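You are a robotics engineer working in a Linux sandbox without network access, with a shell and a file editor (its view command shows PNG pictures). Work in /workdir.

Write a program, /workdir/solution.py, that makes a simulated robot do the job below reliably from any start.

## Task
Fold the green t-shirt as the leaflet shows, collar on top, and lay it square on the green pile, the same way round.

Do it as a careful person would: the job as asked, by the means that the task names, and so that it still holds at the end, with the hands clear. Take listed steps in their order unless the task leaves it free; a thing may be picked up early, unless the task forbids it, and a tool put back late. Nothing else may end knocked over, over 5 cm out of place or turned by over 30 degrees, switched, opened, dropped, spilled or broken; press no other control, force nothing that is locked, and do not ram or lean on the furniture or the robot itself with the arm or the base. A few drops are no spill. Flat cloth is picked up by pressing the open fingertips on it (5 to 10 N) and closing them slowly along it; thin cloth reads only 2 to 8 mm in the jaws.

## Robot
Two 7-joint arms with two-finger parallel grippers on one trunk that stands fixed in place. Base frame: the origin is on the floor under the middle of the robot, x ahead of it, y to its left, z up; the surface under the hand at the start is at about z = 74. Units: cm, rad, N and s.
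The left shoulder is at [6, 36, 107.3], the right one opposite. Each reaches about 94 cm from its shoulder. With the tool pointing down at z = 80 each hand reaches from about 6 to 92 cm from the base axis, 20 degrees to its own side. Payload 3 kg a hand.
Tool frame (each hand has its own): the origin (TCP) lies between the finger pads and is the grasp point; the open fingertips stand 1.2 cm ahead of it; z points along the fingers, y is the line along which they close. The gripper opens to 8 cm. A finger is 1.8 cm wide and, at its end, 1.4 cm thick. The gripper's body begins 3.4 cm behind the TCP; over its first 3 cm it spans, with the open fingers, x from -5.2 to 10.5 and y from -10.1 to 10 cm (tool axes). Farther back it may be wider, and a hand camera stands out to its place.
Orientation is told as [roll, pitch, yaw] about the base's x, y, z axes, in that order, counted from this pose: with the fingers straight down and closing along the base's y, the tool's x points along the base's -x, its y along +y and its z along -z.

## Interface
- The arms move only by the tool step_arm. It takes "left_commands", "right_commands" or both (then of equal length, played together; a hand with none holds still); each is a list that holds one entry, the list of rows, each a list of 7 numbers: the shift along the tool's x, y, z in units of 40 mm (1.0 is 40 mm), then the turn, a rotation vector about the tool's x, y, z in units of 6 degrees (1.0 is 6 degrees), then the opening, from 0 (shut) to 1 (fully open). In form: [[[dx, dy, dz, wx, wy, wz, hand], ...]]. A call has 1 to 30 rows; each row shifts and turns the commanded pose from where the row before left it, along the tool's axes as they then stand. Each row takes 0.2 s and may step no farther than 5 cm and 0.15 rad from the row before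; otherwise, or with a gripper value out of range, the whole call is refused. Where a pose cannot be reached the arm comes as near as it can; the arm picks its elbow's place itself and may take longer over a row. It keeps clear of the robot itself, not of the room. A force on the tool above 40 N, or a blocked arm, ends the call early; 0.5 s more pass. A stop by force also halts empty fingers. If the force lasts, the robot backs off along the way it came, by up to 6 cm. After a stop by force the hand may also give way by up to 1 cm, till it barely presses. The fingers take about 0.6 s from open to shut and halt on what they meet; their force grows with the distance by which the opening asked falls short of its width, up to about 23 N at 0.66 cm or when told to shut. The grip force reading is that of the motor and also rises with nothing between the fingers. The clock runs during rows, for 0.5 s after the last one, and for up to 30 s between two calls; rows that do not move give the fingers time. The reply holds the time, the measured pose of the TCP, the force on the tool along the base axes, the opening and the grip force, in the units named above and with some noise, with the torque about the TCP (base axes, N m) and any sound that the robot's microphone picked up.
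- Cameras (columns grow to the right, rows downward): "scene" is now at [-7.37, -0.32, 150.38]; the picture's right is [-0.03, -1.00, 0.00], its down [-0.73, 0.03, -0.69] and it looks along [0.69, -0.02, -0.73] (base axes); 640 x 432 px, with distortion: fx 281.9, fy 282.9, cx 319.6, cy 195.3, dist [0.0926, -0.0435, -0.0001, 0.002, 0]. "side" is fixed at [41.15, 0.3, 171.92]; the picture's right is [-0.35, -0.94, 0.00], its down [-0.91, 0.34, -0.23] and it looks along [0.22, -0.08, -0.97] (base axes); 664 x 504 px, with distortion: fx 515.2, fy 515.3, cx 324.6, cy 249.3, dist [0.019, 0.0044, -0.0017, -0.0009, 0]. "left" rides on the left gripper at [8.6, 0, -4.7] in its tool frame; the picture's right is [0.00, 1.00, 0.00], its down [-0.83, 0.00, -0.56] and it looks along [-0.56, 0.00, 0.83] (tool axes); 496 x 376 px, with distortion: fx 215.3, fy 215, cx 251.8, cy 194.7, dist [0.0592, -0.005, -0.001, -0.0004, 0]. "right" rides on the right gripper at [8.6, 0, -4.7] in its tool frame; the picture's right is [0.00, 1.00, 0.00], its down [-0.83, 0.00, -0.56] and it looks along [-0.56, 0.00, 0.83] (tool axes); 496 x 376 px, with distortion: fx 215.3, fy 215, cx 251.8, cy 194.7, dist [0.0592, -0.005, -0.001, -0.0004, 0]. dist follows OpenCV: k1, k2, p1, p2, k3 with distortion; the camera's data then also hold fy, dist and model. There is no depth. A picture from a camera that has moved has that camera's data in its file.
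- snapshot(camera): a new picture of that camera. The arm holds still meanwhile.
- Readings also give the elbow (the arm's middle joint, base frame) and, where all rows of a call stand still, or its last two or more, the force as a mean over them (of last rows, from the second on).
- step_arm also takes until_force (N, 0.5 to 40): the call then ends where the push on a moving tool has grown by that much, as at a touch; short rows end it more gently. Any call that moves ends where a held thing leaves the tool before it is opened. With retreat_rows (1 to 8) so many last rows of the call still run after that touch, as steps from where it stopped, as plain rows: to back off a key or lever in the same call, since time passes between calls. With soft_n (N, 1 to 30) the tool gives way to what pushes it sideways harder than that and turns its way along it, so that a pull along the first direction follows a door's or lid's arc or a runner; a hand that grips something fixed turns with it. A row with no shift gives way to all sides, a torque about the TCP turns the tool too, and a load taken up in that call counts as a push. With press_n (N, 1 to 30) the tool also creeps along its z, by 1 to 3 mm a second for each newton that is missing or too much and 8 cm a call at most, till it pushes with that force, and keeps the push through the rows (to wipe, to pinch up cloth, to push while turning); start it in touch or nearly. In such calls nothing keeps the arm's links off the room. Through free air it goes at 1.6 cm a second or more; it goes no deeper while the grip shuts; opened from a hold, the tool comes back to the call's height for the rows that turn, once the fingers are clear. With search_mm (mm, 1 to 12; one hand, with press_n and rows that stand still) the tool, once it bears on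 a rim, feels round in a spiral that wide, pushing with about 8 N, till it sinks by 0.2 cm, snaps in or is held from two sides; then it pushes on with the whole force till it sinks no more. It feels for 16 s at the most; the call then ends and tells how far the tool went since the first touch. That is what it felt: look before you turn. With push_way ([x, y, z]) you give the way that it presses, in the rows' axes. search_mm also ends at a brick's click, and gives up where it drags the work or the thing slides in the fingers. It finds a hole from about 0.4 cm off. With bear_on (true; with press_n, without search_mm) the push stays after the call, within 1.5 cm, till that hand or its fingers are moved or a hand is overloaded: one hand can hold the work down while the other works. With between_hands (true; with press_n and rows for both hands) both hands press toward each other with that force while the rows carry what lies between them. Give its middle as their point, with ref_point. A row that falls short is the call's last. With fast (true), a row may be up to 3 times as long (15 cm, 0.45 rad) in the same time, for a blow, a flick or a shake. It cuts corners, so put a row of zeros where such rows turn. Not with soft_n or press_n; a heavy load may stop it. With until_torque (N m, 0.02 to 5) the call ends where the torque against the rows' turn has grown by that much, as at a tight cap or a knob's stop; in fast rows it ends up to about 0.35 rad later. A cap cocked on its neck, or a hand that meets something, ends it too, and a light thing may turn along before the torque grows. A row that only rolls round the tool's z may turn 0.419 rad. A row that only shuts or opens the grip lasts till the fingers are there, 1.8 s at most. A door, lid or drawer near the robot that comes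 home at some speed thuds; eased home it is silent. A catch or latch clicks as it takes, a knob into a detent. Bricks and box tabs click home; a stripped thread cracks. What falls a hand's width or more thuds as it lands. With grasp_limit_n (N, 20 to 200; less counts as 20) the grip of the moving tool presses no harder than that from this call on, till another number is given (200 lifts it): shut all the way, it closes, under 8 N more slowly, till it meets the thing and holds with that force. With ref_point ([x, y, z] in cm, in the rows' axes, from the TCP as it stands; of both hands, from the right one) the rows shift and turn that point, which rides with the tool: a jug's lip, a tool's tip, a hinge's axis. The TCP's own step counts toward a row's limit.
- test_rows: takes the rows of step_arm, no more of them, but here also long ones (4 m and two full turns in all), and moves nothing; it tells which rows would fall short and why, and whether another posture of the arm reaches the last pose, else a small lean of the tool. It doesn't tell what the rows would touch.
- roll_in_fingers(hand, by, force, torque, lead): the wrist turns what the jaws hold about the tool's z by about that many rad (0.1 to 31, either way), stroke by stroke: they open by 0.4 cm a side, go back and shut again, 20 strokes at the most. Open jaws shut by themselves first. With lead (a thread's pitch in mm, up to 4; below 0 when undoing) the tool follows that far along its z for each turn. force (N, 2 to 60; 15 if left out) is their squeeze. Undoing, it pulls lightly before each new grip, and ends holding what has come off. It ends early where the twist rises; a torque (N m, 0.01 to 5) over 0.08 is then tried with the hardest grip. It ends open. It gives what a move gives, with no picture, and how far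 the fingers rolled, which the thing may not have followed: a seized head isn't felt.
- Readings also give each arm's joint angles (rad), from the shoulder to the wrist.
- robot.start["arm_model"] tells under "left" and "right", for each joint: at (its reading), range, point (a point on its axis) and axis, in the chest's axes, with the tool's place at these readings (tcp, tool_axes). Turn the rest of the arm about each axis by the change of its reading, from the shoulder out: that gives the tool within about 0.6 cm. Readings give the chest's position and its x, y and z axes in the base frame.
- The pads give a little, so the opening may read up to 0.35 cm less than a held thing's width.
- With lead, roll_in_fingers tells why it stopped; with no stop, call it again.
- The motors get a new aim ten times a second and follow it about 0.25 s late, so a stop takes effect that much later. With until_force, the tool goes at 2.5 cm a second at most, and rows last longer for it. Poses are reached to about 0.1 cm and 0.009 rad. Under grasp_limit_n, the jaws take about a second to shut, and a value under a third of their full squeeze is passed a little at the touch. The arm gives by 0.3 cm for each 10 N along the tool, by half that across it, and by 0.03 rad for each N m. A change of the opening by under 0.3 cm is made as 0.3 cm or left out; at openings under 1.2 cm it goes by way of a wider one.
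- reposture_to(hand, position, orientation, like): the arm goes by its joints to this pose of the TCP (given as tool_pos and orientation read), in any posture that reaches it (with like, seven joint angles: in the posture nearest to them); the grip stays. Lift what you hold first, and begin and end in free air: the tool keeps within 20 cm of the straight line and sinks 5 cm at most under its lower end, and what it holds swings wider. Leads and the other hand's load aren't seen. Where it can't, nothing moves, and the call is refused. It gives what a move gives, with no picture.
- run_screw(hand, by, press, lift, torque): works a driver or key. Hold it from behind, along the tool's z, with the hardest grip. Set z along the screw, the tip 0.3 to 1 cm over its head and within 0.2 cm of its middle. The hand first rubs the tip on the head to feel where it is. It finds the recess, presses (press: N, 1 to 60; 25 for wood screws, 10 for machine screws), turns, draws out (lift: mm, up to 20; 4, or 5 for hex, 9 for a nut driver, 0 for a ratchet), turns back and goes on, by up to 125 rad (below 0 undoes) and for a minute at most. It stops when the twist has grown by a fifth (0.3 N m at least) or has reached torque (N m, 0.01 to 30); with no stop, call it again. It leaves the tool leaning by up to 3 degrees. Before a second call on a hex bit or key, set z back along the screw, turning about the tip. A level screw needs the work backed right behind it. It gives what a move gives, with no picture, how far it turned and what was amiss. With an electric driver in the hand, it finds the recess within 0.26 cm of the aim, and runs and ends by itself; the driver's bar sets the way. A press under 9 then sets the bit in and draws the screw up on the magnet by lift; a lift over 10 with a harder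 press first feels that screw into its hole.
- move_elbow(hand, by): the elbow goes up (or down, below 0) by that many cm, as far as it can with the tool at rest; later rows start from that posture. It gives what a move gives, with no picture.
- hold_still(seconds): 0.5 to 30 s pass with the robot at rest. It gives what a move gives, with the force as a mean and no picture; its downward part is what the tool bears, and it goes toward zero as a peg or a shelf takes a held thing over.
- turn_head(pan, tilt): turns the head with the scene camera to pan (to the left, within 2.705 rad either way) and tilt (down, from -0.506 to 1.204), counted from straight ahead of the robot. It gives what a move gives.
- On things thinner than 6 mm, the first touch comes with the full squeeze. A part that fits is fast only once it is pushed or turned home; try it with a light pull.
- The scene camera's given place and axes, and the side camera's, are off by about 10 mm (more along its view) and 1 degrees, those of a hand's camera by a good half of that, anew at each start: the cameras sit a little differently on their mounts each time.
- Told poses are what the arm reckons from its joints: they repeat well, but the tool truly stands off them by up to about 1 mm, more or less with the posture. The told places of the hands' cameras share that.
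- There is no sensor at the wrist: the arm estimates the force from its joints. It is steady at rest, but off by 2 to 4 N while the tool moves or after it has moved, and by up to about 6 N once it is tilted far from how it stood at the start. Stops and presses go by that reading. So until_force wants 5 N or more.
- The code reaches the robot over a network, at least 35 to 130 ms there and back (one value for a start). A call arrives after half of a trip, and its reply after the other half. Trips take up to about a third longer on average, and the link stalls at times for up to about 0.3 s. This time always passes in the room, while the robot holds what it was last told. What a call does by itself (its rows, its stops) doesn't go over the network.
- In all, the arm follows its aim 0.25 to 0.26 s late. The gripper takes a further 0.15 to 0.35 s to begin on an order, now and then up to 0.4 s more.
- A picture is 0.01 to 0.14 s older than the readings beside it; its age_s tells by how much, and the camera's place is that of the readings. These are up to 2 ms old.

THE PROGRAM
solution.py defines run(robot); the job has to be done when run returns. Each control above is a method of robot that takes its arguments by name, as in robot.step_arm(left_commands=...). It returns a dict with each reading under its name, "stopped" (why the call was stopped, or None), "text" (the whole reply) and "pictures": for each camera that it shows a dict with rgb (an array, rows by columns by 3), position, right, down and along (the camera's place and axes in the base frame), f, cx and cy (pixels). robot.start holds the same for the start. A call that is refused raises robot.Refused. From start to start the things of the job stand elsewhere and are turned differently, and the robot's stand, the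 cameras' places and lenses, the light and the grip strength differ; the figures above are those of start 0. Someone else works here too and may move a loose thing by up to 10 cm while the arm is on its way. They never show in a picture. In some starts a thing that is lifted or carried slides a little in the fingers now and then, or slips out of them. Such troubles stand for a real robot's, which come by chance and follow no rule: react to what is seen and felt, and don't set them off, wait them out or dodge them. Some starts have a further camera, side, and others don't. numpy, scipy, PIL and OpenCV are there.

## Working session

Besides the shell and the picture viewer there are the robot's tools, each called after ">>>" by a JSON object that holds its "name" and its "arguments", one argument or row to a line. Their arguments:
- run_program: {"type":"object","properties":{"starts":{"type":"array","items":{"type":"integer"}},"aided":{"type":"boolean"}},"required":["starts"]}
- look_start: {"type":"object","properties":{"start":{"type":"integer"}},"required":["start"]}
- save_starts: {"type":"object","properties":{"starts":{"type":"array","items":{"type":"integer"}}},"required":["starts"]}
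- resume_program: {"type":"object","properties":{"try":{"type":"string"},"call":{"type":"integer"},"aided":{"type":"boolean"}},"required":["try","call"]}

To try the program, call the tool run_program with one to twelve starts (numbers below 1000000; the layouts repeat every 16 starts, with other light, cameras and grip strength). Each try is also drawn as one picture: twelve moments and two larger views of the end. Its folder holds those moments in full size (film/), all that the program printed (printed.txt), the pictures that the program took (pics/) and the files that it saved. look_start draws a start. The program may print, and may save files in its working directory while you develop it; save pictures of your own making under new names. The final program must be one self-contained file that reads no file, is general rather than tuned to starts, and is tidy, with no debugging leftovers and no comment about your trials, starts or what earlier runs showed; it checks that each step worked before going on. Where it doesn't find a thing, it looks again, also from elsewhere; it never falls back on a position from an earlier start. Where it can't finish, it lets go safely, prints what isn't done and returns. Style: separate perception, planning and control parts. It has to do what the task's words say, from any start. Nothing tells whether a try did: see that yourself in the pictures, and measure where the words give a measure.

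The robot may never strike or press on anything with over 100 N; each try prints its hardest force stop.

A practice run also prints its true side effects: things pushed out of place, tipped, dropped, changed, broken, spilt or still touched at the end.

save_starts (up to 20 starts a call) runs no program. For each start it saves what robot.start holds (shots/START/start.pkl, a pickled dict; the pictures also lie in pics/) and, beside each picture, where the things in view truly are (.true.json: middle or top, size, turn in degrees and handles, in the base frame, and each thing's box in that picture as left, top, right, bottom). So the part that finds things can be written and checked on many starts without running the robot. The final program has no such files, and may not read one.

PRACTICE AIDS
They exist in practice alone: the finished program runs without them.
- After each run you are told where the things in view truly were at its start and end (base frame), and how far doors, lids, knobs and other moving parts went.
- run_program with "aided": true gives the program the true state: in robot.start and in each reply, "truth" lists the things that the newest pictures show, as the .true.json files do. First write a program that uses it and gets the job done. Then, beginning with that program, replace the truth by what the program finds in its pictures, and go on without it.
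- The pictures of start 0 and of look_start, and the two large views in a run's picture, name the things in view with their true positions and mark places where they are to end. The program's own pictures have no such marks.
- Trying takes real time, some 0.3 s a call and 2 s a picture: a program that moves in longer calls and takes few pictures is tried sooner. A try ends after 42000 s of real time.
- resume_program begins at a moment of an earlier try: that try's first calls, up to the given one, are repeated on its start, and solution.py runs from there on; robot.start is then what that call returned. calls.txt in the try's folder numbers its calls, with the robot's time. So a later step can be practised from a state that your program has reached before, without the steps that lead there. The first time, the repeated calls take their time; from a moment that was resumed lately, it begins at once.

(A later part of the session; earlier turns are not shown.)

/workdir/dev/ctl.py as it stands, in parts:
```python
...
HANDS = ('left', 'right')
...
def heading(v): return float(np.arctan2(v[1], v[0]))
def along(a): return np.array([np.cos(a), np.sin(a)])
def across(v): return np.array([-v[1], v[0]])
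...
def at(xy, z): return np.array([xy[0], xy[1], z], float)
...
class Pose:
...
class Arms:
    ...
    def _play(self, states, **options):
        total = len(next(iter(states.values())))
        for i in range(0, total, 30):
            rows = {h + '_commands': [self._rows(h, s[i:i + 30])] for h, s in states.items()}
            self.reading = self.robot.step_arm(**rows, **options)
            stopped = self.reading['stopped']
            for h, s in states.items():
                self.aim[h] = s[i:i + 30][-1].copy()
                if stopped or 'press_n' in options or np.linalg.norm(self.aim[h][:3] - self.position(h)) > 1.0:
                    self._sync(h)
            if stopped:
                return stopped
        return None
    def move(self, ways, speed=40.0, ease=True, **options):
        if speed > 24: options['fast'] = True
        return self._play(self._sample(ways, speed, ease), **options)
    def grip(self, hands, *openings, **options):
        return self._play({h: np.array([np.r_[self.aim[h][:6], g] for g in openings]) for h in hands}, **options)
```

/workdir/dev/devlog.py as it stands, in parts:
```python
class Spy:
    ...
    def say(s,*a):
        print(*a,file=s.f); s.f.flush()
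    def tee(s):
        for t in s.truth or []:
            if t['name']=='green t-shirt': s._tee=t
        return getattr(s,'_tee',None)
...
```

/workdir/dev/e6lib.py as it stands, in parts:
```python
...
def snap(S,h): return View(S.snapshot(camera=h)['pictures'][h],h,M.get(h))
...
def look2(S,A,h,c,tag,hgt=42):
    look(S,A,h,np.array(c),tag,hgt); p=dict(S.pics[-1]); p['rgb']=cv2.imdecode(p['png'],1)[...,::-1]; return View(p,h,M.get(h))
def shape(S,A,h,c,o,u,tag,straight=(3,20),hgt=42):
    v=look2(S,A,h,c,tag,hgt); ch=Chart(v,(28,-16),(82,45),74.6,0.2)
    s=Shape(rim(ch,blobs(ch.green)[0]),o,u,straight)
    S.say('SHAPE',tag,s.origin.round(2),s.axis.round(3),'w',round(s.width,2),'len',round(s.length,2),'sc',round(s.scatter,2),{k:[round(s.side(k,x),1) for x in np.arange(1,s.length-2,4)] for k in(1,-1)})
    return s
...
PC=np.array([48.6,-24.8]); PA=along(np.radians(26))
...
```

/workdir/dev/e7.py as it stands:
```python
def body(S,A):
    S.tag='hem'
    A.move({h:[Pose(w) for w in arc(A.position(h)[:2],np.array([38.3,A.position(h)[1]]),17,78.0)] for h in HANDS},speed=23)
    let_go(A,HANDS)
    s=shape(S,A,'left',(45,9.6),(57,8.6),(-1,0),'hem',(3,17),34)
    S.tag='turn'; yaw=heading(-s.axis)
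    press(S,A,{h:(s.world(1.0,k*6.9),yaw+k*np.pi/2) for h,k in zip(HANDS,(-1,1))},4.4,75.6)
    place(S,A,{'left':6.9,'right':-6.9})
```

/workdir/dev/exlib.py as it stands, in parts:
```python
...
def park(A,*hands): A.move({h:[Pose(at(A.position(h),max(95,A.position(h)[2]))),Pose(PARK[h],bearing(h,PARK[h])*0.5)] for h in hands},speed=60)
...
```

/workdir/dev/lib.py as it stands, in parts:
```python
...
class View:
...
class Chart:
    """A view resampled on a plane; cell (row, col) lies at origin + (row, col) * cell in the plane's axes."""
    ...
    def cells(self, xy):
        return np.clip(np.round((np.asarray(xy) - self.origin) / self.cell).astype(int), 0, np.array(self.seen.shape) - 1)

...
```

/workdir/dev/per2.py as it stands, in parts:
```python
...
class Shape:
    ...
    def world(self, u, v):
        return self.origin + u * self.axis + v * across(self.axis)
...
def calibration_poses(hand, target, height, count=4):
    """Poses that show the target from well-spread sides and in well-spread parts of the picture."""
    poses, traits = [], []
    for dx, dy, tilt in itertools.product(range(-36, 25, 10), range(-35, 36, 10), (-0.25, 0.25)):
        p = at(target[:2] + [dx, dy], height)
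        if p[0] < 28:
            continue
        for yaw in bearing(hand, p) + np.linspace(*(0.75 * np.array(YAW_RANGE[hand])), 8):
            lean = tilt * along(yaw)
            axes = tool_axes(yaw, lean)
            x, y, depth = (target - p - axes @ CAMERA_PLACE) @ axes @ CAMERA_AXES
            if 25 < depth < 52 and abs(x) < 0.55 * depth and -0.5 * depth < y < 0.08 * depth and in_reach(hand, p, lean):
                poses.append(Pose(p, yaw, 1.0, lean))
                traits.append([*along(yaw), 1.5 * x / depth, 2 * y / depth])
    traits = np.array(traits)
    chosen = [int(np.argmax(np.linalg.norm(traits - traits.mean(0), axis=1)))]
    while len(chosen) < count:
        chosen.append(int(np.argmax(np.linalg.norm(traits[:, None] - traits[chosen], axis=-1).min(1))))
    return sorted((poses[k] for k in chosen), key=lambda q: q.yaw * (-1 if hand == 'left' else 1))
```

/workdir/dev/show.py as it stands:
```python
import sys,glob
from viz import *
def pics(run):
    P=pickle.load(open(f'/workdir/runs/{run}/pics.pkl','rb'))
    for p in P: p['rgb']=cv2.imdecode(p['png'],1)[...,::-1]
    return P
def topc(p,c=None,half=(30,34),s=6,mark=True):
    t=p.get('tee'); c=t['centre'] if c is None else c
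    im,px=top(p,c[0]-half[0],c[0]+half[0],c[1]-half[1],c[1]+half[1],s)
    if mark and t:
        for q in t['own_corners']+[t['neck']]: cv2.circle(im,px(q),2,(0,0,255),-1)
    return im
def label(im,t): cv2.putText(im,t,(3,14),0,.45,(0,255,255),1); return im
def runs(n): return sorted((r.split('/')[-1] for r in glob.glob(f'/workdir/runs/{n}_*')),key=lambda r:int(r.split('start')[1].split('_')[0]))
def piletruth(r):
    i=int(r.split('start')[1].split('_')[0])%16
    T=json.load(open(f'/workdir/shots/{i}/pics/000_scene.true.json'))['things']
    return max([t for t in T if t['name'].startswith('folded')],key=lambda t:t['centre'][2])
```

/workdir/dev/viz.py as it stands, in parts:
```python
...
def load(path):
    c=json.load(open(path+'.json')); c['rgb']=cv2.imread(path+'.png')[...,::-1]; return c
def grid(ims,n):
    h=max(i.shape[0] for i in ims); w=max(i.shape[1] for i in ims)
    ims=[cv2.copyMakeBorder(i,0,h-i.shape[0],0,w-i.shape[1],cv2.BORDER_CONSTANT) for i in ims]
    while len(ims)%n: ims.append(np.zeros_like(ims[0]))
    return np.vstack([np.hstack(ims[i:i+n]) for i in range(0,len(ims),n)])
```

View /tmp/a.png

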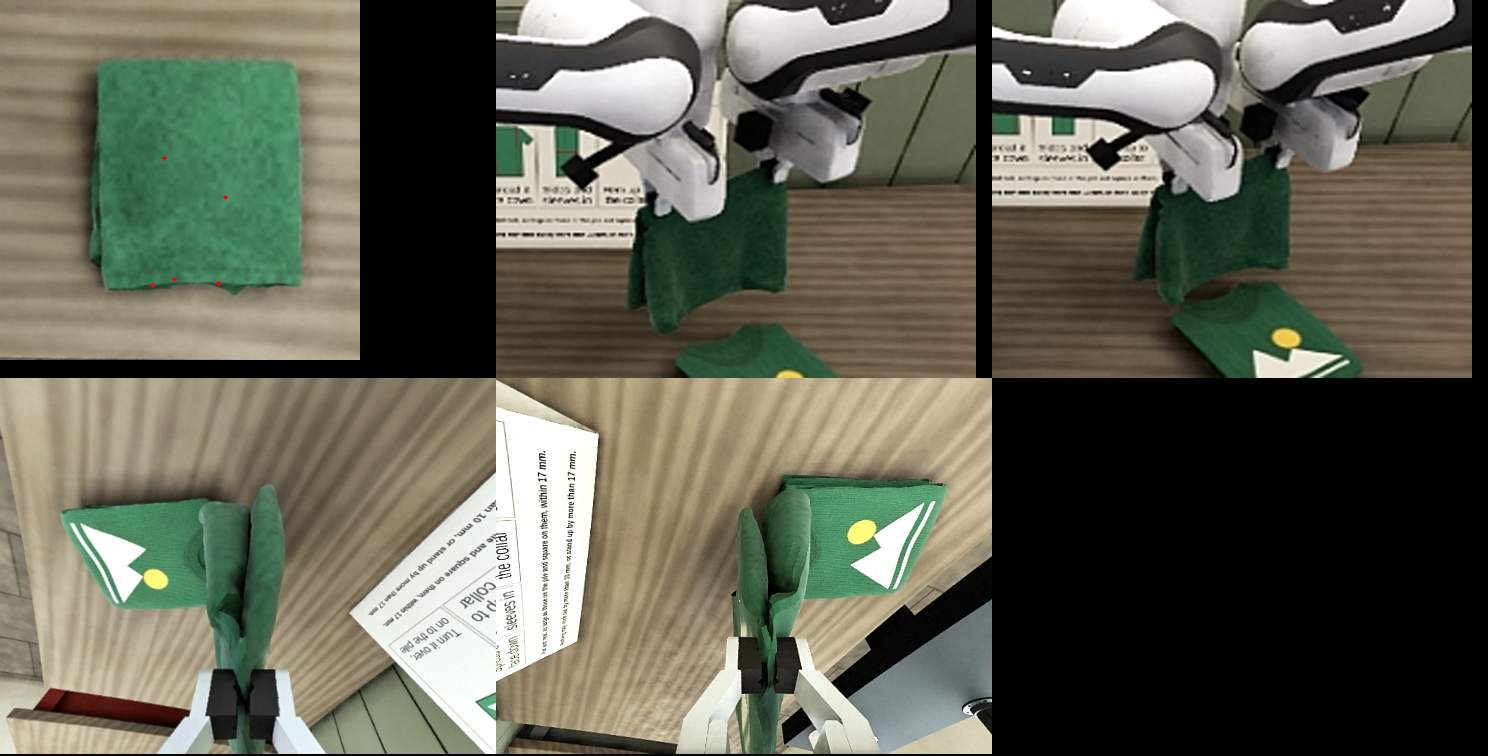

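View /tmp/b.png

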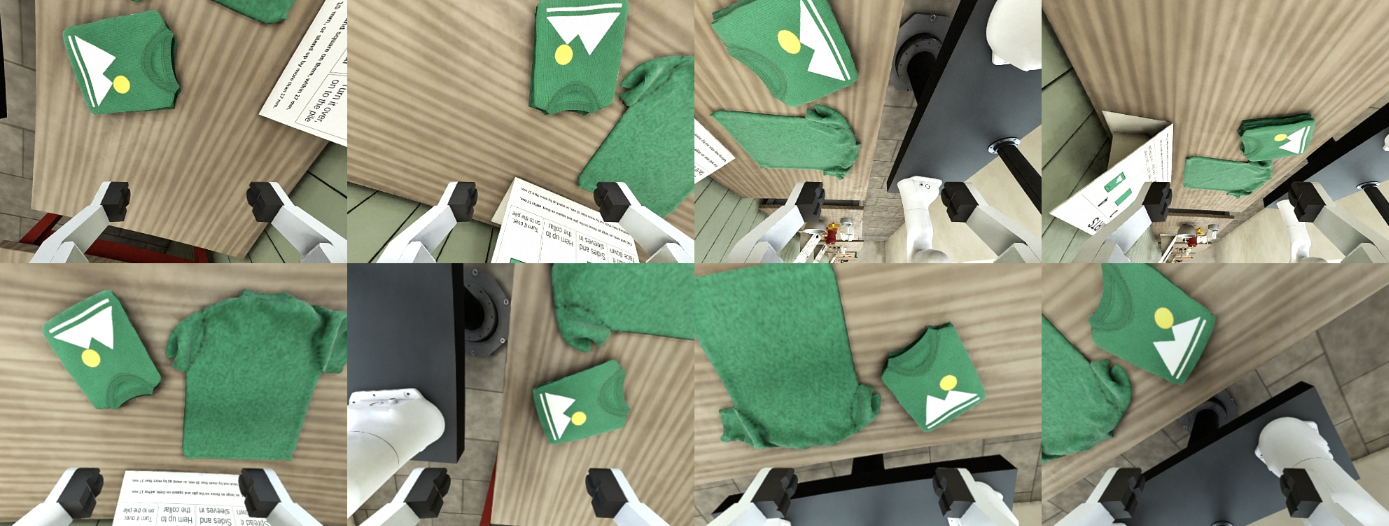

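```bash
cd /workdir/dev; python3 - <<'E'
s=open('ctl.py').read()
s=s.replace("stopped = self.reading['stopped']\n","stopped = self.reading['stopped'] or ('out of reach' in self.reading['text'] and 'out of reach') or None\n")
open('ctl.py','w').write(s)
s=open('per2.py').read()
s=s.replace("25 < depth < 52 and abs(x) < 0.55 * depth and -0.5 * depth < y < 0.08 * depth","25 < depth < 46 and abs(x) < 0.5 * depth and -0.35 * depth < y < 0.08 * depth")
open('per2.py','w').write(s)
E
cat > e8.py <<'E'
def body(S,A):
    s=shape(S,A,'left',(45,9.6),(57,8.6),(-1,0),'hem',(3,17),34)
    S.tag='turn'; yaw=heading(-s.axis); sp=0.24
    K=dict(zip(HANDS,(1,-1)))
    lean={h:k*sp*across(s.axis) for h,k in K.items()}
    pts={h:s.world(1.0,-k*7.0) for h,k in K.items()}
    A.move({h:[Pose(at(pts[h],86)+[0,k*3,0],yaw-k*np.pi/2,4.4/8,lean[h]),Pose(at(pts[h],78.8),lean=lean[h])] for h,k in K.items()},speed=45)
    A.move({h:Pose(at(pts[h],75.9),lean=lean[h]) for h in K},speed=4.5,ease=False); A.grip(HANDS,0)
    S.tag='lift'
    A.move({h:[Pose(A.aim[h][:3]+d,lean=lean[h]) for d in ([-3,0,7],[-14,0,22],[-14,0,31])] for h in HANDS},speed=23)
    def P(h,u,z,l): return Pose(at(PC+PA*u+across(PA)*7*K[h],78.2+z),np.radians(26)-K[h]*np.pi/2,None,PA*l-K[h]*sp*across(PA))
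    if A.move({h:P(h,12.5,28,0.3) for h in HANDS},speed=23): return
    S.tag='over'; snap(S,'scene')
    if A.move({h:[P(h,12.5,22,0.3),P(h,8,18.5,0.35),P(h,-4.5,6,0.55),P(h,-10.2,2.9,0.6)] for h in HANDS},speed=15): return
    S.tag='laid'; snap(S,'scene')
    for h in HANDS: snap(S,h)
    A.grip(HANDS,3/8)
    A.move({h:[P(h,-13.5,6,0.6),P(h,-15,14,0.4)] for h in HANDS},speed=20)
    look2(S,A,'left',PC,'placed',38); look2(S,A,'right',PC,'placed',38)
    A.move({'right':Pose([30,-50,84],0.9,1,0.35*along(0.9))},speed=45); S.tag='side'; snap(S,'right')
E
cat ctl.py per.py per2.py devlog.py exlib.py e6lib.py e8.py > ../solution.py
```

```text
(no output)
```

>>> {"name": "resume_program", "arguments": {
  "try": "008_start0",
  "call": 103,
  "aided": true
}}

```text
start 0: the program ran to its end; ended at 164 s after 20 calls; force stops 0; side effects: none; picture: runs/009_start0/film.png
truly, at the start (base frame, cm): green t-shirt middle [60.9, -0.6, 76.8], its own corners (two of the hem, then the upper outer ends) [[58.2, -6.6, 74.2], [67.3, -5.0, 74.2], [70.4, -2.3, 74.1], [52.1, -3.9, 74.1]], the middle of its top edge [64.2, 9.0, 74.2], 20% lying open; folded green t-shirt middle [48.6, -24.8, 77.1], turned -64.0 degrees; folded green t-shirt middle [49.8, -25.3, 75.0], turned -67.0 degrees
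truly, at the end (base frame, cm): green t-shirt middle [47.8, -24.7, 79.6], its own corners (two of the hem, then the upper outer ends) [[52.9, -11.5, 78.6], [56.4, -26.9, 79.7], [47.8, -22.0, 79.8], [53.4, -24.9, 78.8]], the middle of its top edge [58.0, -20.2, 78.3], 30% lying open; folded green t-shirt middle [48.6, -24.8, 77.1], turned -64.0 degrees; folded green t-shirt middle [49.8, -25.3, 75.0], turned -67.0 degrees
```

```bash
cd /workdir/dev; cat ../runs/009_start0/log.txt | sed 's/np.float64//g' | cut -c1-250; cat > t.py <<'E'
from show import *
from lib import *
M={'left': np.array([0.1422, -0.3024, 0.2676, 0.0045, 0.0123, -0.0055]), 'right': np.array([-0.7015, 0.1599, -0.3351, -0.0067, -0.0089, -0.0007])}
P=pics('009_start0'); ims=[]
for p in P:
    if p['tag']=='placed':
        a=along(np.radians(26)); fr=np.array([[48.6,-24.8,79.5],[-a[0],-a[1],0],[a[1],-a[0],0]])
        ch=Chart(View(p,p['cam'],M[p['cam']]),(-19,-19),(19,19),cell=0.08,frame=fr); im=np.ascontiguousarray(ch.rgb[...,::-1].astype(np.uint8))
        cv2.rectangle(im,tuple(ch.cells((-11.45,-9.45))[::-1].tolist()),tuple(ch.cells((11.45,9.45))[::-1].tolist()),(0,0,255),1); ims.append(im)
ims+=[p['rgb'][...,::-1] for p in P if p['tag'] in('side','laid') and p['cam']!='scene']+[cv2.resize(P[2]['rgb'][120:300,280:480,::-1],None,fx=2.4,fy=2.1,interpolation=cv2.INTER_CUBIC)]
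cv2.imwrite('/tmp/a.png',grid(ims,3))
E
cat ctl.py per.py per2.py > lib.py; python3 t.py
```

```text
#1 3s clk138.9 [hem]  L[42.5, 11.4, 101.0] F[-0.6, 1.7, -1.0] w8.0
        T [[35.5, 11.8, 74.3], [35.7, 5.2, 74.4], [48.2, 10.6, 75.1], [44.3, 4.5, 75.5]] [36.1, 9.6, 74.2] 77.4 0.27
#2 snap left [hem] pic0
SHAPE hem [57.11  8.21] [-1.     0.005] w 19.51 len 22.09 sc 0.19 {1: [9.2, 9.6, 9.9, 9.9, 9.9], -1: [-9.6, -9.6, -9.8, -9.9, -10.0]}
#3 17s clk141.5 [turn]  L[56.1, 15.3, 78.8] F[-0.6, 0.1, -1.0] w4.42 R[55.7, 1.4, 78.7] F[0.8, 1.5, 0.4] w4.26
        T [[35.5, 11.8, 74.3], [35.7, 5.2, 74.4], [48.2, 10.6, 75.1], [44.3, 4.5, 75.5]] [36.1, 9.6, 74.2] 77.3 0.27
#4 54s clk142.9 [turn]  L[56.2, 15.3, 76.2] F[-0.9, -0.1, 6.9] w4.42 R[55.7, 1.4, 75.9] F[0.6, -2.0, 6.2] w4.28
        T [[35.7, 12.0, 74.3], [35.9, 5.2, 74.5], [48.3, 10.6, 75.1], [44.4, 4.6, 75.5]] [36.2, 9.7, 74.2] 77.2 0.28
#5 110s clk144.2 [turn]  L[56.1, 15.2, 76.3] F[-1.6, -1.0, 7.8] w0.55 R[55.7, 1.3, 75.9] F[-1.4, 0.0, 5.6] w0.62
        T [[37.1, 12.6, 74.4], [37.4, 5.1, 74.6], [49.4, 10.7, 75.1], [45.5, 4.7, 75.5]] [37.4, 10.0, 74.2] 77.3 0.26
#6 189s clk146.7 [lift]  L[42.1, 15.3, 106.9] F[-0.1, -1.0, -2.8] w0.46 R[41.7, 1.3, 106.7] F[-1.2, -1.3, 1.1] w0.62
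        T [[41.6, 17.3, 85.7], [40.4, 2.5, 86.7], [42.1, 11.0, 96.2], [40.6, 5.7, 91.6]] [44.7, 8.9, 84.8] 107.2 0.1
#7 261s clk149.8 [lift]  L[56.7, -13.0, 106.2] F[-0.1, 0.6, -0.8] w0.42 R[62.8, -25.3, 106.1] F[-0.2, -0.6, -1.0] w0.61
        T [[56.0, -11.1, 84.6], [62.1, -24.8, 85.8], [59.2, -16.3, 95.1], [60.3, -21.1, 90.2]] [62.2, -17.1, 84.2] 106.6 0.1
#8 snap scene [over] pic1
#9 521s clk156.1 [over]  L[36.4, -22.9, 81.2] F[0.0, 0.2, -0.2] w0.38 R[42.4, -35.5, 81.1] F[-0.9, -0.5, 0.2] w0.6
        T [[52.8, -11.5, 78.9], [56.1, -27.0, 79.7], [47.7, -22.1, 79.9], [53.4, -24.9, 78.9]] [57.9, -20.3, 78.3] 81.7 0.28
#10 snap scene [laid] pic2
#11 snap left [laid] pic3
#12 snap right [laid] pic4
#13 600s clk157.5 [laid]  L[36.4, -22.9, 81.2] F[-0.3, 0.3, -0.5] w2.99 R[42.4, -35.6, 81.1] F[-1.8, 1.2, 0.3] w3.0
        T [[52.9, -11.5, 78.6], [56.4, -26.9, 79.7], [47.8, -22.0, 79.8], [53.4, -24.9, 78.8]] [58.0, -20.2, 78.3] 81.7 0.3
#14 671s clk160.1 [laid]  L[32.0, -25.0, 92.1] F[-0.5, 0.6, -1.0] w2.99 R[38.1, -37.7, 92.1] F[-3.2, 0.1, 0.7] w3.0
        T [[52.9, -11.5, 78.6], [56.4, -26.9, 79.7], [47.8, -22.0, 79.8], [53.4, -24.9, 78.8]] [58.0, -20.2, 78.3] 81.7 0.3
#15 674s clk161.1 [placed]  L[32.0, -25.0, 92.1] F[-0.6, -0.2, -0.8] w2.99 R[37.4, -41.2, 92.0] F[-1.2, -0.3, 0.9] w3.0
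      TEXT ['right hand out of reach, approached as far as the arm can: row 1 (row 1: joint 5, 6 at its end (1 is at the shoulder); short by 0.6 cm and 0.017 rad)']
        T [[52.9, -11.5, 78.6], [56.4, -26.9, 79.7], [47.8, -22.0, 79.8], [53.4, -24.9, 78.8]] [58.0, -20.2, 78.3] 81.7 0.3
#16 snap left [placed] pic5
#17 680s clk162.4 [placed]  L[32.3, -19.1, 92.1] F[-0.6, 0.1, 0.6] w8.0 R[37.4, -41.2, 91.9] F[-1.2, -0.4, 0.6] w3.0
      TEXT ['right hand out of reach, approached as far as the arm can: row 1 (row 1: joint 5, 6 at its end (1 is at the shoulder); short by 0.1 cm and 0.105 rad)']
        T [[52.9, -11.5, 78.6], [56.4, -26.9, 79.7], [47.8, -22.0, 79.8], [53.4, -24.9, 78.8]] [58.0, -20.2, 78.3] 81.7 0.3
#18 snap right [placed] pic6
#19 686s clk164.2 [placed]  R[30.0, -50.0, 84.0] F[-1.9, -0.7, -0.5] w8.0
        T [[52.9, -11.5, 78.6], [56.4, -26.9, 79.7], [47.8, -22.0, 79.8], [53.4, -24.9, 78.8]] [58.0, -20.2, 78.3] 81.7 0.3
#20 snap right [side] pic7
```

View /tmp/a.png

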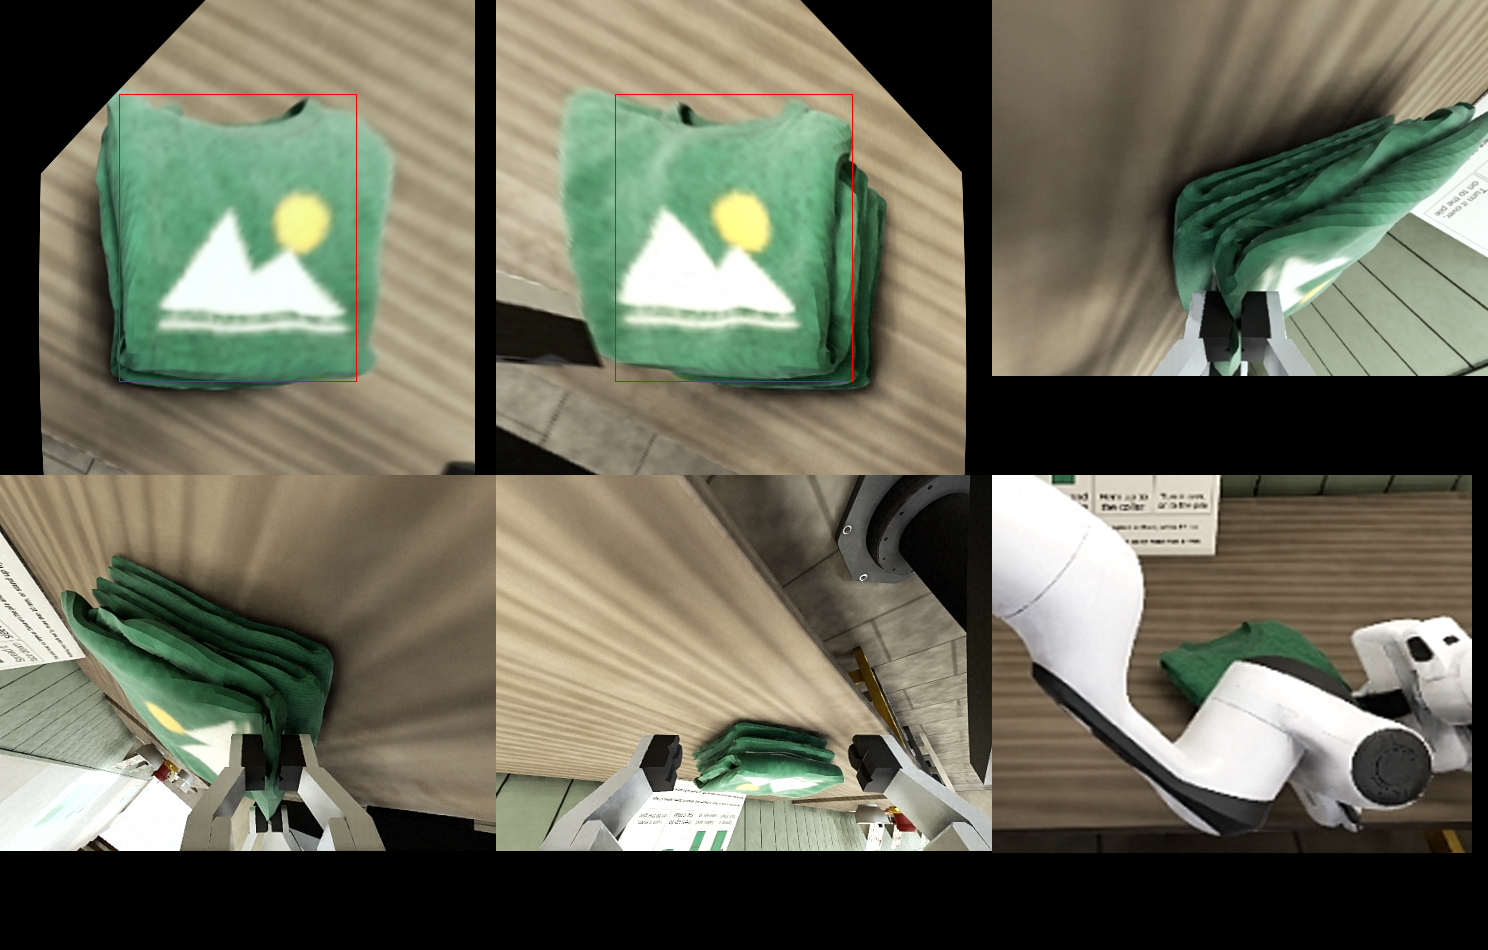

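```bash
cd /workdir/dev; cat > e9.py <<'E'
def body(S,A):
    for h in ('right','left'): look2(S,A,h,PC,'placed',36)
    S.say(S.tee())
    park(A,'left'); snap(S,'scene')
    try: snap(S,'side')
    except Exception as e: S.say(e)
E
cat ctl.py per.py per2.py devlog.py exlib.py e6lib.py e9.py > ../solution.py; tail -3 ../runs/009_start0/calls.txt
```

```text
121 162.5 s snapshot
122 164.2 s step_arm
123 164.2 s snapshot
```

>>> {"name": "resume_program", "arguments": {
  "try": "009_start0",
  "call": 122,
  "aided": true
}}

```text
start 0: the program ran to its end; ended at 169 s after 7 calls; force stops 0; side effects: none; picture: runs/010_start0/film.png
truly, at the start (base frame, cm): green t-shirt middle [60.9, -0.6, 76.8], its own corners (two of the hem, then the upper outer ends) [[58.2, -6.6, 74.2], [67.3, -5.0, 74.2], [70.4, -2.3, 74.1], [52.1, -3.9, 74.1]], the middle of its top edge [64.2, 9.0, 74.2], 20% lying open; folded green t-shirt middle [48.6, -24.8, 77.1], turned -64.0 degrees; folded green t-shirt middle [49.8, -25.3, 75.0], turned -67.0 degrees
truly, at the end (base frame, cm): green t-shirt middle [47.8, -24.7, 79.6], its own corners (two of the hem, then the upper outer ends) [[52.9, -11.5, 78.6], [56.4, -26.9, 79.7], [47.8, -22.0, 79.8], [53.4, -24.9, 78.8]], the middle of its top edge [58.0, -20.2, 78.3], 30% lying open; folded green t-shirt middle [48.6, -24.8, 77.1], turned -64.0 degrees; folded green t-shirt middle [49.8, -25.3, 75.0], turned -67.0 degrees
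```

```bash
cd /workdir/dev; grep "^{" ../runs/010_start0/log.txt; sed -i "s/009_start0/010_start0/; s/^ims+=.*/ims+=[cv2.resize(P[2]['rgb'][170:280,330:460,::-1],None,fx=4,fy=4,interpolation=cv2.INTER_CUBIC),P[3]['rgb'][...,::-1]]/; s/grid(ims,3)/grid(ims,2)/; s/79.5\]/80.0]/" t.py; python3 t.py
```

```text
{'name': 'green t-shirt', 'centre': [47.8, -24.7, 79.6], 'corners': [[52.7, -11.0, 79.8], [36.0, -20.6, 80.5], [42.0, -36.6, 80.7], [61.2, -28.6, 78.9]], 'top_z': 81.7, 'own_corners': [[52.9, -11.5, 78.6], [56.4, -26.9, 79.7], [47.8, -22.0, 79.8], [53.4, -24.9, 78.8]], 'lies_open': 0.3, 'neck': [58.0, -20.2, 78.3]}Traceback (most recent call last):
  File "/workdir/dev/t.py", line 8, in <module>
    ch=Chart(View(p,p['cam'],M[p['cam']]),(-19,-19),(19,19),cell=0.08,frame=fr); im=np.ascontiguousarray(ch.rgb[...,::-1].astype(np.uint8))
                             ~^^^^^^^^^^
KeyError: 'scene'
```

View /tmp/a.png

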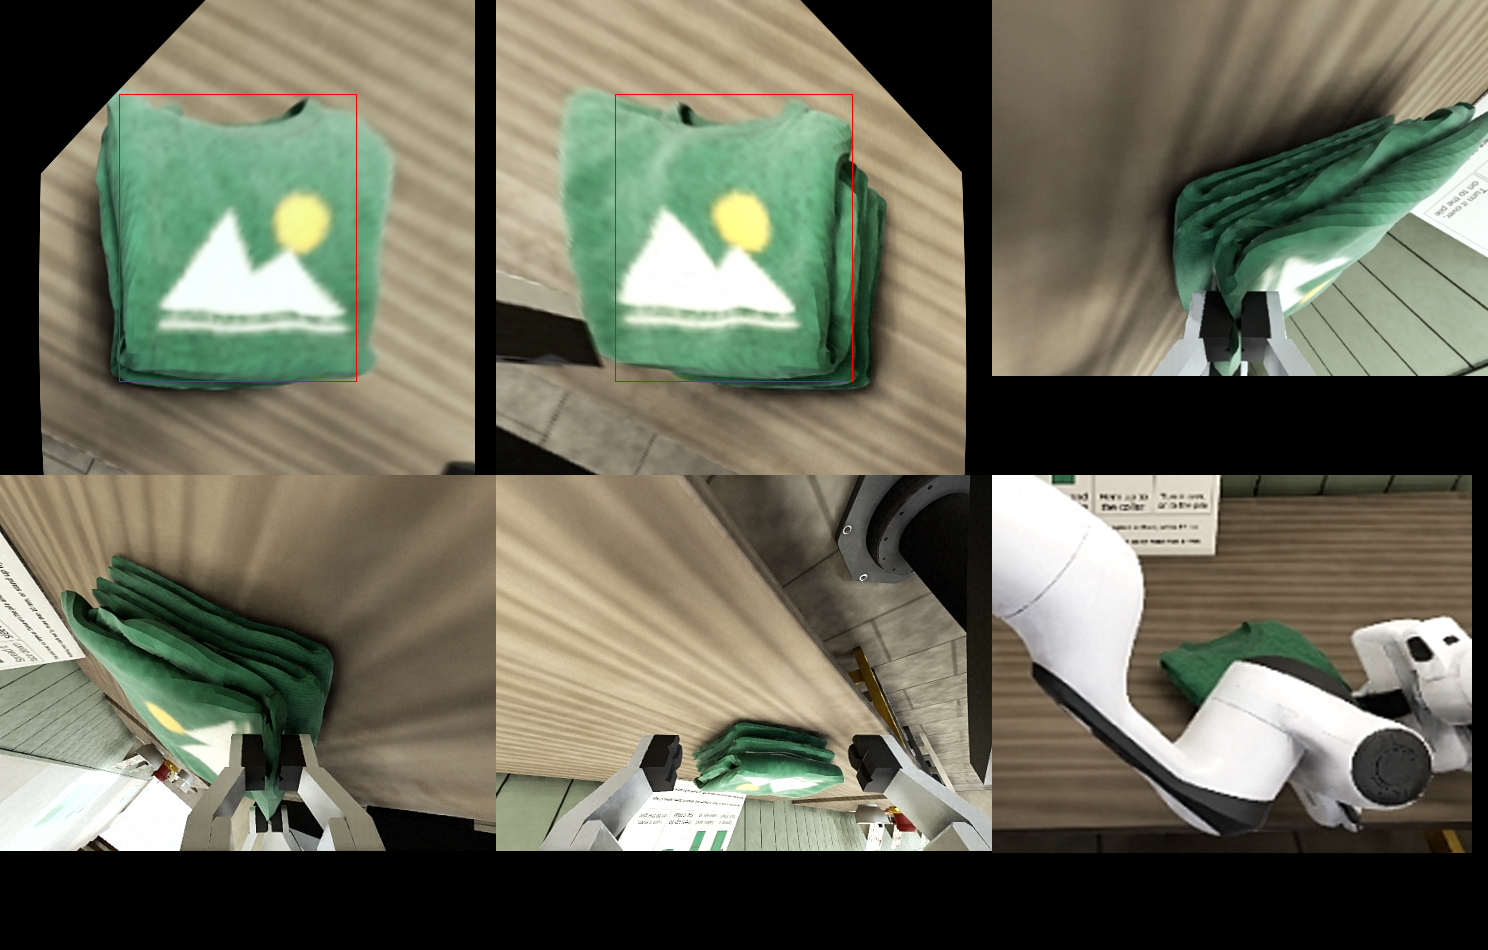

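```bash
cd /workdir/dev; sed -i "s/if p\['tag'\]=='placed':/if p['cam'] in M:/" t.py; python3 t.py
```

```text
(no output)
```

View /tmp/a.png

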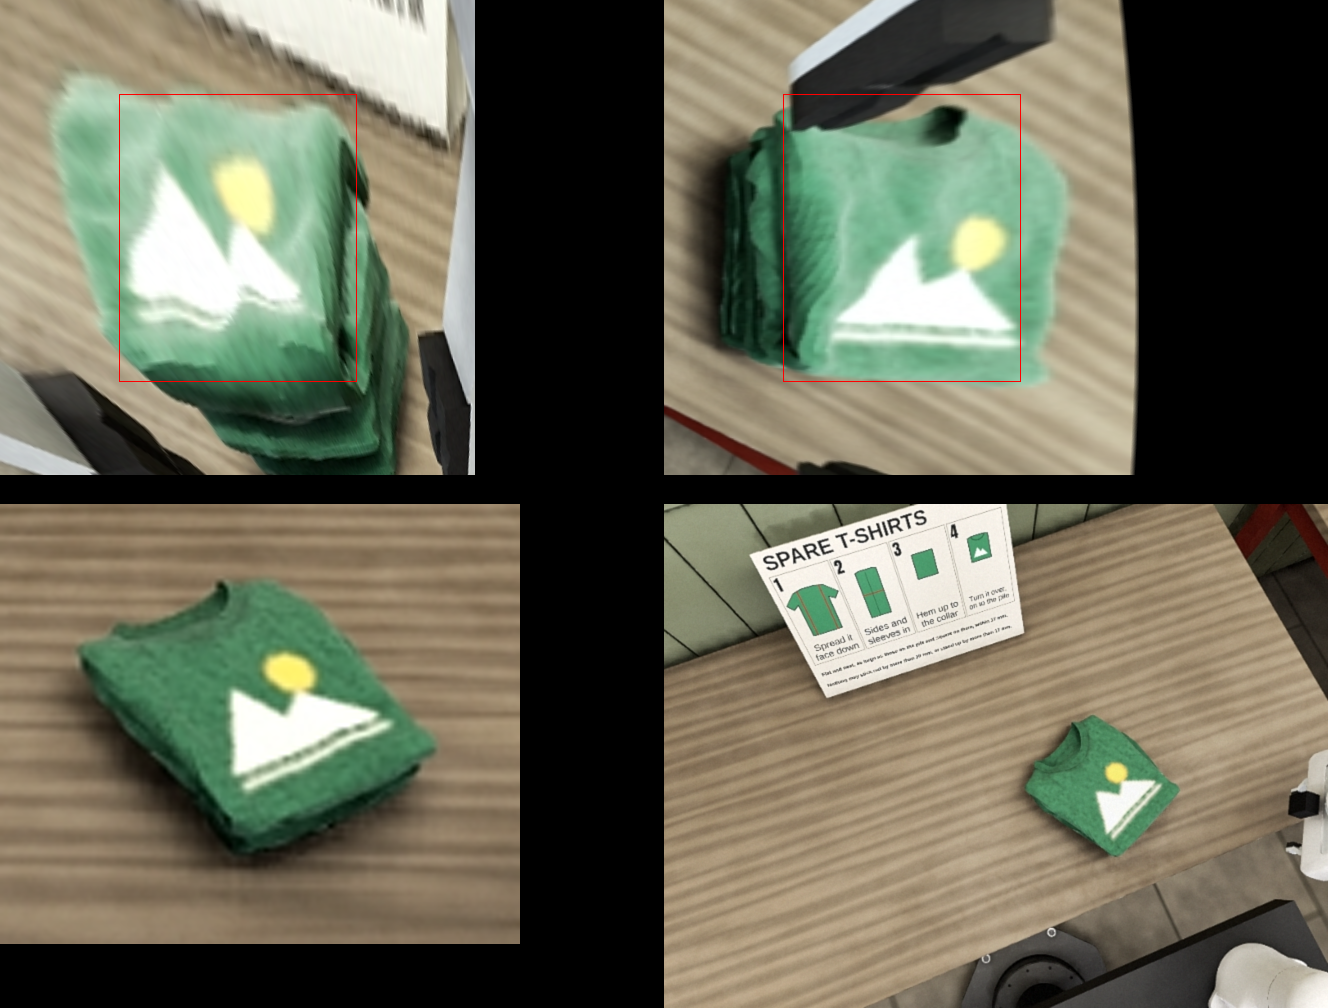

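```bash
cd /workdir/dev
cat kin0.py; cat ../runs/010_start0/log.txt | grep -v " T " | cut -c1-250; python3 - <<'E'
from show import *
s=pickle.load(open('/workdir/shots/0/start.pkl','rb'))
for h in('left','right'):
    m=s['arm_model'][h]; print(h,m)
for r in('007_start0','008_start0','009_start0','010_start0'):
  for p in pics(r):
    R=p['reading']; print(r[:3],p['tag'],p['cam'],[ (np.round(R[h+'_tool_pos']).astype(int).tolist(),np.round(R[h+'_joint angles'],1).tolist()) for h in('left','right')])
E
```

```text
class Kin:
    def __init__(s, m, chest):
        s.at=np.array(m['at']); s.rng=np.array(m['range']); s.pt=np.array(m['point'])+chest; s.ax=np.array(m['axis'],float)
        s.ax/=np.linalg.norm(s.ax,axis=1)[:,None]
        s.tcp=np.array(m['tcp'])+chest; s.R0=np.array(m['tool_axes']).T
        u,_,v=np.linalg.svd(s.R0); s.R0=u@v
        s.K=np.array([[[0,-a[2],a[1]],[a[2],0,-a[0]],[-a[1],a[0],0]] for a in s.ax]); s.K2=s.K@s.K
    def fk(s,q):
        d=q-s.at; Rs=np.eye(3)+np.sin(d)[:,None,None]*s.K+(1-np.cos(d))[:,None,None]*s.K2
        R=np.eye(3); t=np.zeros(3); P=np.zeros((7,3)); A=np.zeros((7,3))
        for i in range(7):
            P[i]=R@s.pt[i]+t; A[i]=R@s.ax[i]
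            R=R@Rs[i]; t=P[i]-R@s.pt[i]
        return R@s.tcp+t,R@s.R0,P,A
    def ik(s,p,R,q,it=60):
        q=np.array(q,float); mid=s.rng.mean(1); half=np.ptp(s.rng,axis=1)/2
        for k in range(it):
            pc,Rc,P,A=s.fk(q)
            e=np.r_[(p-pc)/30,cv2.Rodrigues(R@Rc.T)[0].ravel()]
            if np.abs(e).max()<1e-3 and k>3: break
            J=np.vstack([np.cross(A,pc-P).T/30,A.T]); Ji=J.T@np.linalg.inv(J@J.T+1e-3*np.eye(6))
            u=(q-mid)/half; dq=Ji@e+(np.eye(7)-Ji@J)@(-0.3*u**5)
            dq*=min(1,0.3/np.abs(dq).max()); q=np.clip(q+dq,s.rng[:,0],s.rng[:,1])
        return q,np.linalg.norm(e[:3])*30,np.linalg.norm(e[3:])
def aim(head,tilt,spin=0):
    """tool leaning by tilt toward azimuth head; spin about own z"""
    return Rot.from_euler('z',head).as_matrix()@Rot.from_euler('y',-tilt).as_matrix()@DOWN@Rot.from_euler('z',spin).as_matrix()
#1 6s clk165.9 [placed]  L[32.7, -3.3, 92.4] F[-1.1, -1.2, -0.1] w8.0 R[29.9, -49.9, 85.9] F[-2.5, 0.0, -0.1] w8.0
      TEXT ['right hand out of reach, approached as far as the arm can: row 2 (row 2: joint 5, 6 at its end (1 is at the shoulder); short by 2.4 cm and 0.244 rad)']
#2 snap right [placed] pic0
#3 11s clk166.7 [placed]  L[32.8, -3.2, 92.4] F[-0.7, -1.7, -0.5] w8.0 R[30.3, -50.1, 86.2] F[-1.2, 2.2, 0.6] w8.0
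      TEXT ['right hand out of reach, approached as far as the arm can: row 1 (row 1: joint 5, 6 at its end (1 is at the shoulder); short by 5.4 cm and 0.157 rad)']
#4 snap left [placed] pic1
{'name': 'green t-shirt', 'centre': [47.8, -24.7, 79.6], 'corners': [[52.7, -11.0, 79.8], [36.0, -20.6, 80.5], [42.0, -36.6, 80.7], [61.2, -28.6, 78.9]], 'top_z': 81.7, 'own_corners': [[52.9, -11.5, 78.6], [56.4, -26.9, 79.7], [47.8, -22.0, 79.8], [5
#5 18s clk169.0 [placed]  L[35.0, 55.0, 107.9] F[-0.6, -0.5, -0.2] w8.0
#6 snap scene [placed] pic2
#7 snap side [placed] pic3
left {'at': [0.06004, 0.0459, 0.06021, 2.06054, -0.00209, 1.03585, 0.12217], 'range': [[-2.86234, 2.86234], [-1.72788, 1.72788], [-2.86234, 2.86234], [0.10472, 3.03687], [-2.86234, 2.86234], [-0.57596, 3.12414], [-3.64774, 2.07694]], 'point': [[6.0, 36.0, 0.0], [6.0, 36.0, 0.0], [7.45, 35.91, 31.57], [15.63, 34.92, 31.19], [52.59, 30.43, 18.68], [52.59, 30.43, 18.68], [61.32, 29.35, 7.98]], 'axis': [[0.0, 0.0, -1.0], [0.06, 0.9982, 0.0], [-0.0459, 0.0028, -0.9989], [0.1199, 0.9928, -0.0028], [-0.8535, 0.1045, 0.5104], [0.1209, 0.9927, -0.001], [0.0008, 0.0009, 1.0]], 'slides': [False, False, False, False, False, False, False], 'tcp': [61.31, 29.34, -2.02], 'tool_axes': [[-1.0, -0.001, 0.0008], [-0.001, 1.0, -0.0009], [-0.0008, -0.0009, -1.0]]}
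right {'at': [0.10559, -0.32655, 0.14399, 2.34694, 0.05114, 1.11998, 0.22148], 'range': [[-2.86234, 2.86234], [-1.72788, 1.72788], [-2.86234, 2.86234], [0.10472, 3.03687], [-2.86234, 2.86234], [-0.57596, 3.12414], [-3.64774, 2.07694]], 'point': [[6.0, -36.0, 0.0], [6.0, -36.0, 0.0], [-4.08, -37.07, 29.93], [3.48, -35.08, 32.55], [40.61, -26.35, 23.18], [40.61, -26.35, 23.18], [49.19, -24.43, 12.47]], 'axis': [[0.0, 0.0, 1.0], [-0.1055, 0.9944, 0.0], [-0.3191, -0.0338, 0.9471], [-0.2395, 0.9698, -0.046], [0.8779, 0.1961, -0.4369], [-0.218, 0.976, 0.0], [-0.0013, -0.0003, -1.0]], 'slides': [False, False, False, False, False, False, False], 'tcp': [49.18, -24.44, 2.47], 'tool_axes': [[-1.0, 0.0018, 0.0013], [0.0018, 1.0, -0.0003], [-0.0013, -0.0003, -1.0]]}
007 cal right [([35, 55, 108], [0.1, -0.8, -0.6, 2.6, -0.4, 1.2, 0.1]), ([63, -30, 106], [-0.9, 0.2, 1.0, 2.0, 0.1, 1.1, 1.3])]
007 cal right [([35, 55, 108], [0.1, -0.8, -0.6, 2.6, -0.4, 1.2, 0.1]), ([63, -30, 106], [-0.8, 0.4, 1.1, 1.8, -0.4, 1.5, -0.0])]
007 cal right [([35, 55, 108], [0.1, -0.8, -0.6, 2.6, -0.4, 1.2, 0.1]), ([33, -30, 106], [-0.5, -1.0, 0.5, 2.8, 0.7, 1.4, -2.1])]
007 cal right [([35, 55, 108], [0.1, -0.8, -0.6, 2.6, -0.4, 1.2, 0.1]), ([73, -50, 106], [-0.7, 0.6, 0.5, 1.4, -0.0, 1.4, -2.0])]
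007 cal left [([52, -10, 106], [0.7, 0.5, 0.0, 1.4, 0.2, 1.4, 0.7]), ([35, -55, 108], [-1.0, -0.7, 0.4, 2.6, 0.2, 1.2, -0.5])]
007 cal left [([33, -20, 106], [0.9, 0.4, 0.3, 1.5, -0.2, 1.5, -0.2]), ([35, -55, 108], [-1.0, -0.7, 0.4, 2.6, 0.2, 1.2, -0.5])]
007 cal left [([53, -10, 106], [0.5, 0.2, 0.3, 1.9, -0.3, 0.9, -2.4]), ([35, -55, 108], [-1.0, -0.7, 0.4, 2.6, 0.2, 1.2, -0.5])]
007 cal left [([33, -30, 106], [0.8, 0.4, 0.5, 1.6, -0.4, 1.0, -2.3]), ([35, -55, 108], [-1.0, -0.7, 0.4, 2.6, 0.2, 1.2, -0.5])]
007 flat left [([52, 11, 109], [0.4, 0.1, 0.1, 1.8, -0.0, 1.5, 0.0]), ([35, -55, 108], [-1.0, -0.7, 0.4, 2.6, 0.2, 1.2, -0.5])]
007 foldR left [([52, 11, 109], [0.4, 0.1, 0.1, 1.8, -0.0, 1.5, 0.0]), ([35, -55, 108], [-0.9, -0.7, 0.3, 2.6, 0.2, 1.2, -0.5])]
007 foldL left [([52, 11, 109], [-0.8, 0.7, 1.5, 1.8, -0.5, 1.7, 0.4]), ([35, -55, 108], [-1.1, -0.7, 0.5, 2.6, 0.3, 1.2, -0.6])]
007 hem left [([35, 16, 78], [-0.9, 0.9, 1.2, 2.7, -1.5, 0.8, 0.0]), ([36, 2, 78], [0.2, 0.5, 0.6, 2.4, -0.8, 0.4, -0.1])]
007 hem right [([35, 16, 78], [-0.9, 0.9, 1.2, 2.7, -1.5, 0.8, 0.0]), ([36, 2, 78], [0.2, 0.5, 0.6, 2.4, -0.8, 0.4, -0.1])]
007 hem left [([42, 11, 101], [-1.0, 0.6, 1.7, 2.2, -0.5, 1.4, 0.4]), ([35, -55, 108], [-1.0, -0.7, 0.4, 2.6, 0.2, 1.2, -0.5])]
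008 hem left [([43, 11, 101], [-1.0, 0.6, 1.7, 2.2, -0.5, 1.4, 0.4]), ([36, -55, 108], [-1.1, -0.7, 0.4, 2.6, 0.3, 1.2, -0.5])]
008 over scene [([56, -9, 106], [-0.1, 0.7, 1.2, 1.5, -0.7, 1.3, -0.1]), ([62, -23, 106], [-0.6, 0.2, 0.9, 2.0, -0.1, 1.1, -1.7])]
008 laid scene [([57, -12, 101], [-0.0, 0.8, 1.1, 1.4, -0.7, 1.3, -0.1]), ([63, -25, 101], [-0.7, 0.3, 0.9, 2.0, -0.3, 1.0, -1.6])]
008 laid left [([57, -12, 101], [-0.0, 0.8, 1.1, 1.4, -0.7, 1.3, -0.1]), ([63, -25, 101], [-0.7, 0.3, 0.9, 2.0, -0.3, 1.0, -1.6])]
008 laid right [([57, -12, 101], [-0.0, 0.8, 1.1, 1.4, -0.7, 1.3, -0.1]), ([63, -25, 101], [-0.7, 0.3, 0.9, 2.0, -0.3, 1.0, -1.6])]
008 placed left [([45, -20, 105], [0.4, 0.9, 1.0, 1.1, -0.7, 1.7, 0.3]), ([35, -55, 108], [-1.4, -0.9, 0.7, 2.6, 0.6, 1.3, -0.8])]
008 placed right [([35, 55, 108], [-2.4, 1.3, 2.2, 2.6, -0.9, 1.7, 0.6]), ([46, -26, 105], [-1.2, -0.8, 1.2, 2.3, 0.6, 1.6, -0.6])]
008 side right [([35, 55, 108], [-2.4, 1.3, 2.2, 2.6, -0.9, 1.7, 0.6]), ([30, -50, 84], [-1.2, -0.2, 0.7, 3.0, 1.1, 0.5, -2.5])]
009 hem left [([43, 11, 101], [-1.0, 0.6, 1.7, 2.2, -0.5, 1.4, 0.4]), ([36, -55, 108], [-1.1, -0.7, 0.4, 2.6, 0.3, 1.2, -0.5])]
009 over scene [([57, -13, 106], [-0.1, 0.6, 1.1, 1.7, -1.0, 1.0, 0.2]), ([63, -25, 106], [-0.5, 0.0, 0.7, 2.1, 0.4, 0.8, -2.2])]
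009 laid scene [([36, -23, 81], [0.5, 0.9, 0.8, 1.8, -1.5, 1.1, 1.0]), ([42, -36, 81], [-1.7, 1.0, 1.0, 2.7, -2.0, 0.1, -1.0])]
009 laid left [([36, -23, 81], [0.5, 0.9, 0.8, 1.8, -1.5, 1.1, 1.0]), ([42, -36, 81], [-1.7, 1.0, 1.0, 2.7, -2.0, 0.1, -1.0])]
009 laid right [([36, -23, 81], [0.5, 0.9, 0.8, 1.8, -1.5, 1.1, 1.0]), ([42, -36, 81], [-1.7, 1.0, 1.0, 2.7, -2.0, 0.1, -1.0])]
009 placed left [([32, -25, 92], [0.3, 0.8, 1.1, 1.8, -1.1, 1.1, 0.7]), ([37, -41, 92], [-1.7, 0.2, 1.3, 2.5, -2.8, -0.6, 0.4])]
009 placed right [([32, -19, 92], [0.1, 0.7, 1.2, 2.0, -1.0, 1.0, 0.7]), ([37, -41, 92], [-1.7, 0.1, 1.3, 2.5, -2.9, -0.6, 0.5])]
009 side right [([32, -19, 92], [0.1, 0.7, 1.2, 2.0, -1.0, 1.0, 0.7]), ([30, -50, 84], [-1.4, 0.3, 0.5, 2.6, -2.7, -0.4, 0.9])]
010 placed right [([33, -3, 92], [-0.6, 0.6, 1.5, 2.4, -0.9, 0.9, 0.5]), ([30, -50, 86], [-0.8, 0.2, 0.1, 2.5, -2.9, -0.6, 1.3])]
010 placed left [([33, -3, 92], [-0.6, 0.6, 1.5, 2.4, -0.8, 0.9, 0.5]), ([30, -50, 86], [-0.7, 0.2, -0.0, 2.5, -2.9, -0.6, 1.3])]
010 placed scene [([35, 55, 108], [-2.4, 1.4, 2.2, 2.6, -1.0, 1.7, 0.6]), ([30, -50, 86], [-0.7, 0.2, -0.0, 2.5, -2.9, -0.6, 1.3])]
010 placed side [([35, 55, 108], [-2.4, 1.4, 2.2, 2.6, -1.0, 1.7, 0.6]), ([30, -50, 86], [-0.7, 0.2, -0.0, 2.5, -2.9, -0.6, 1.3])]
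```

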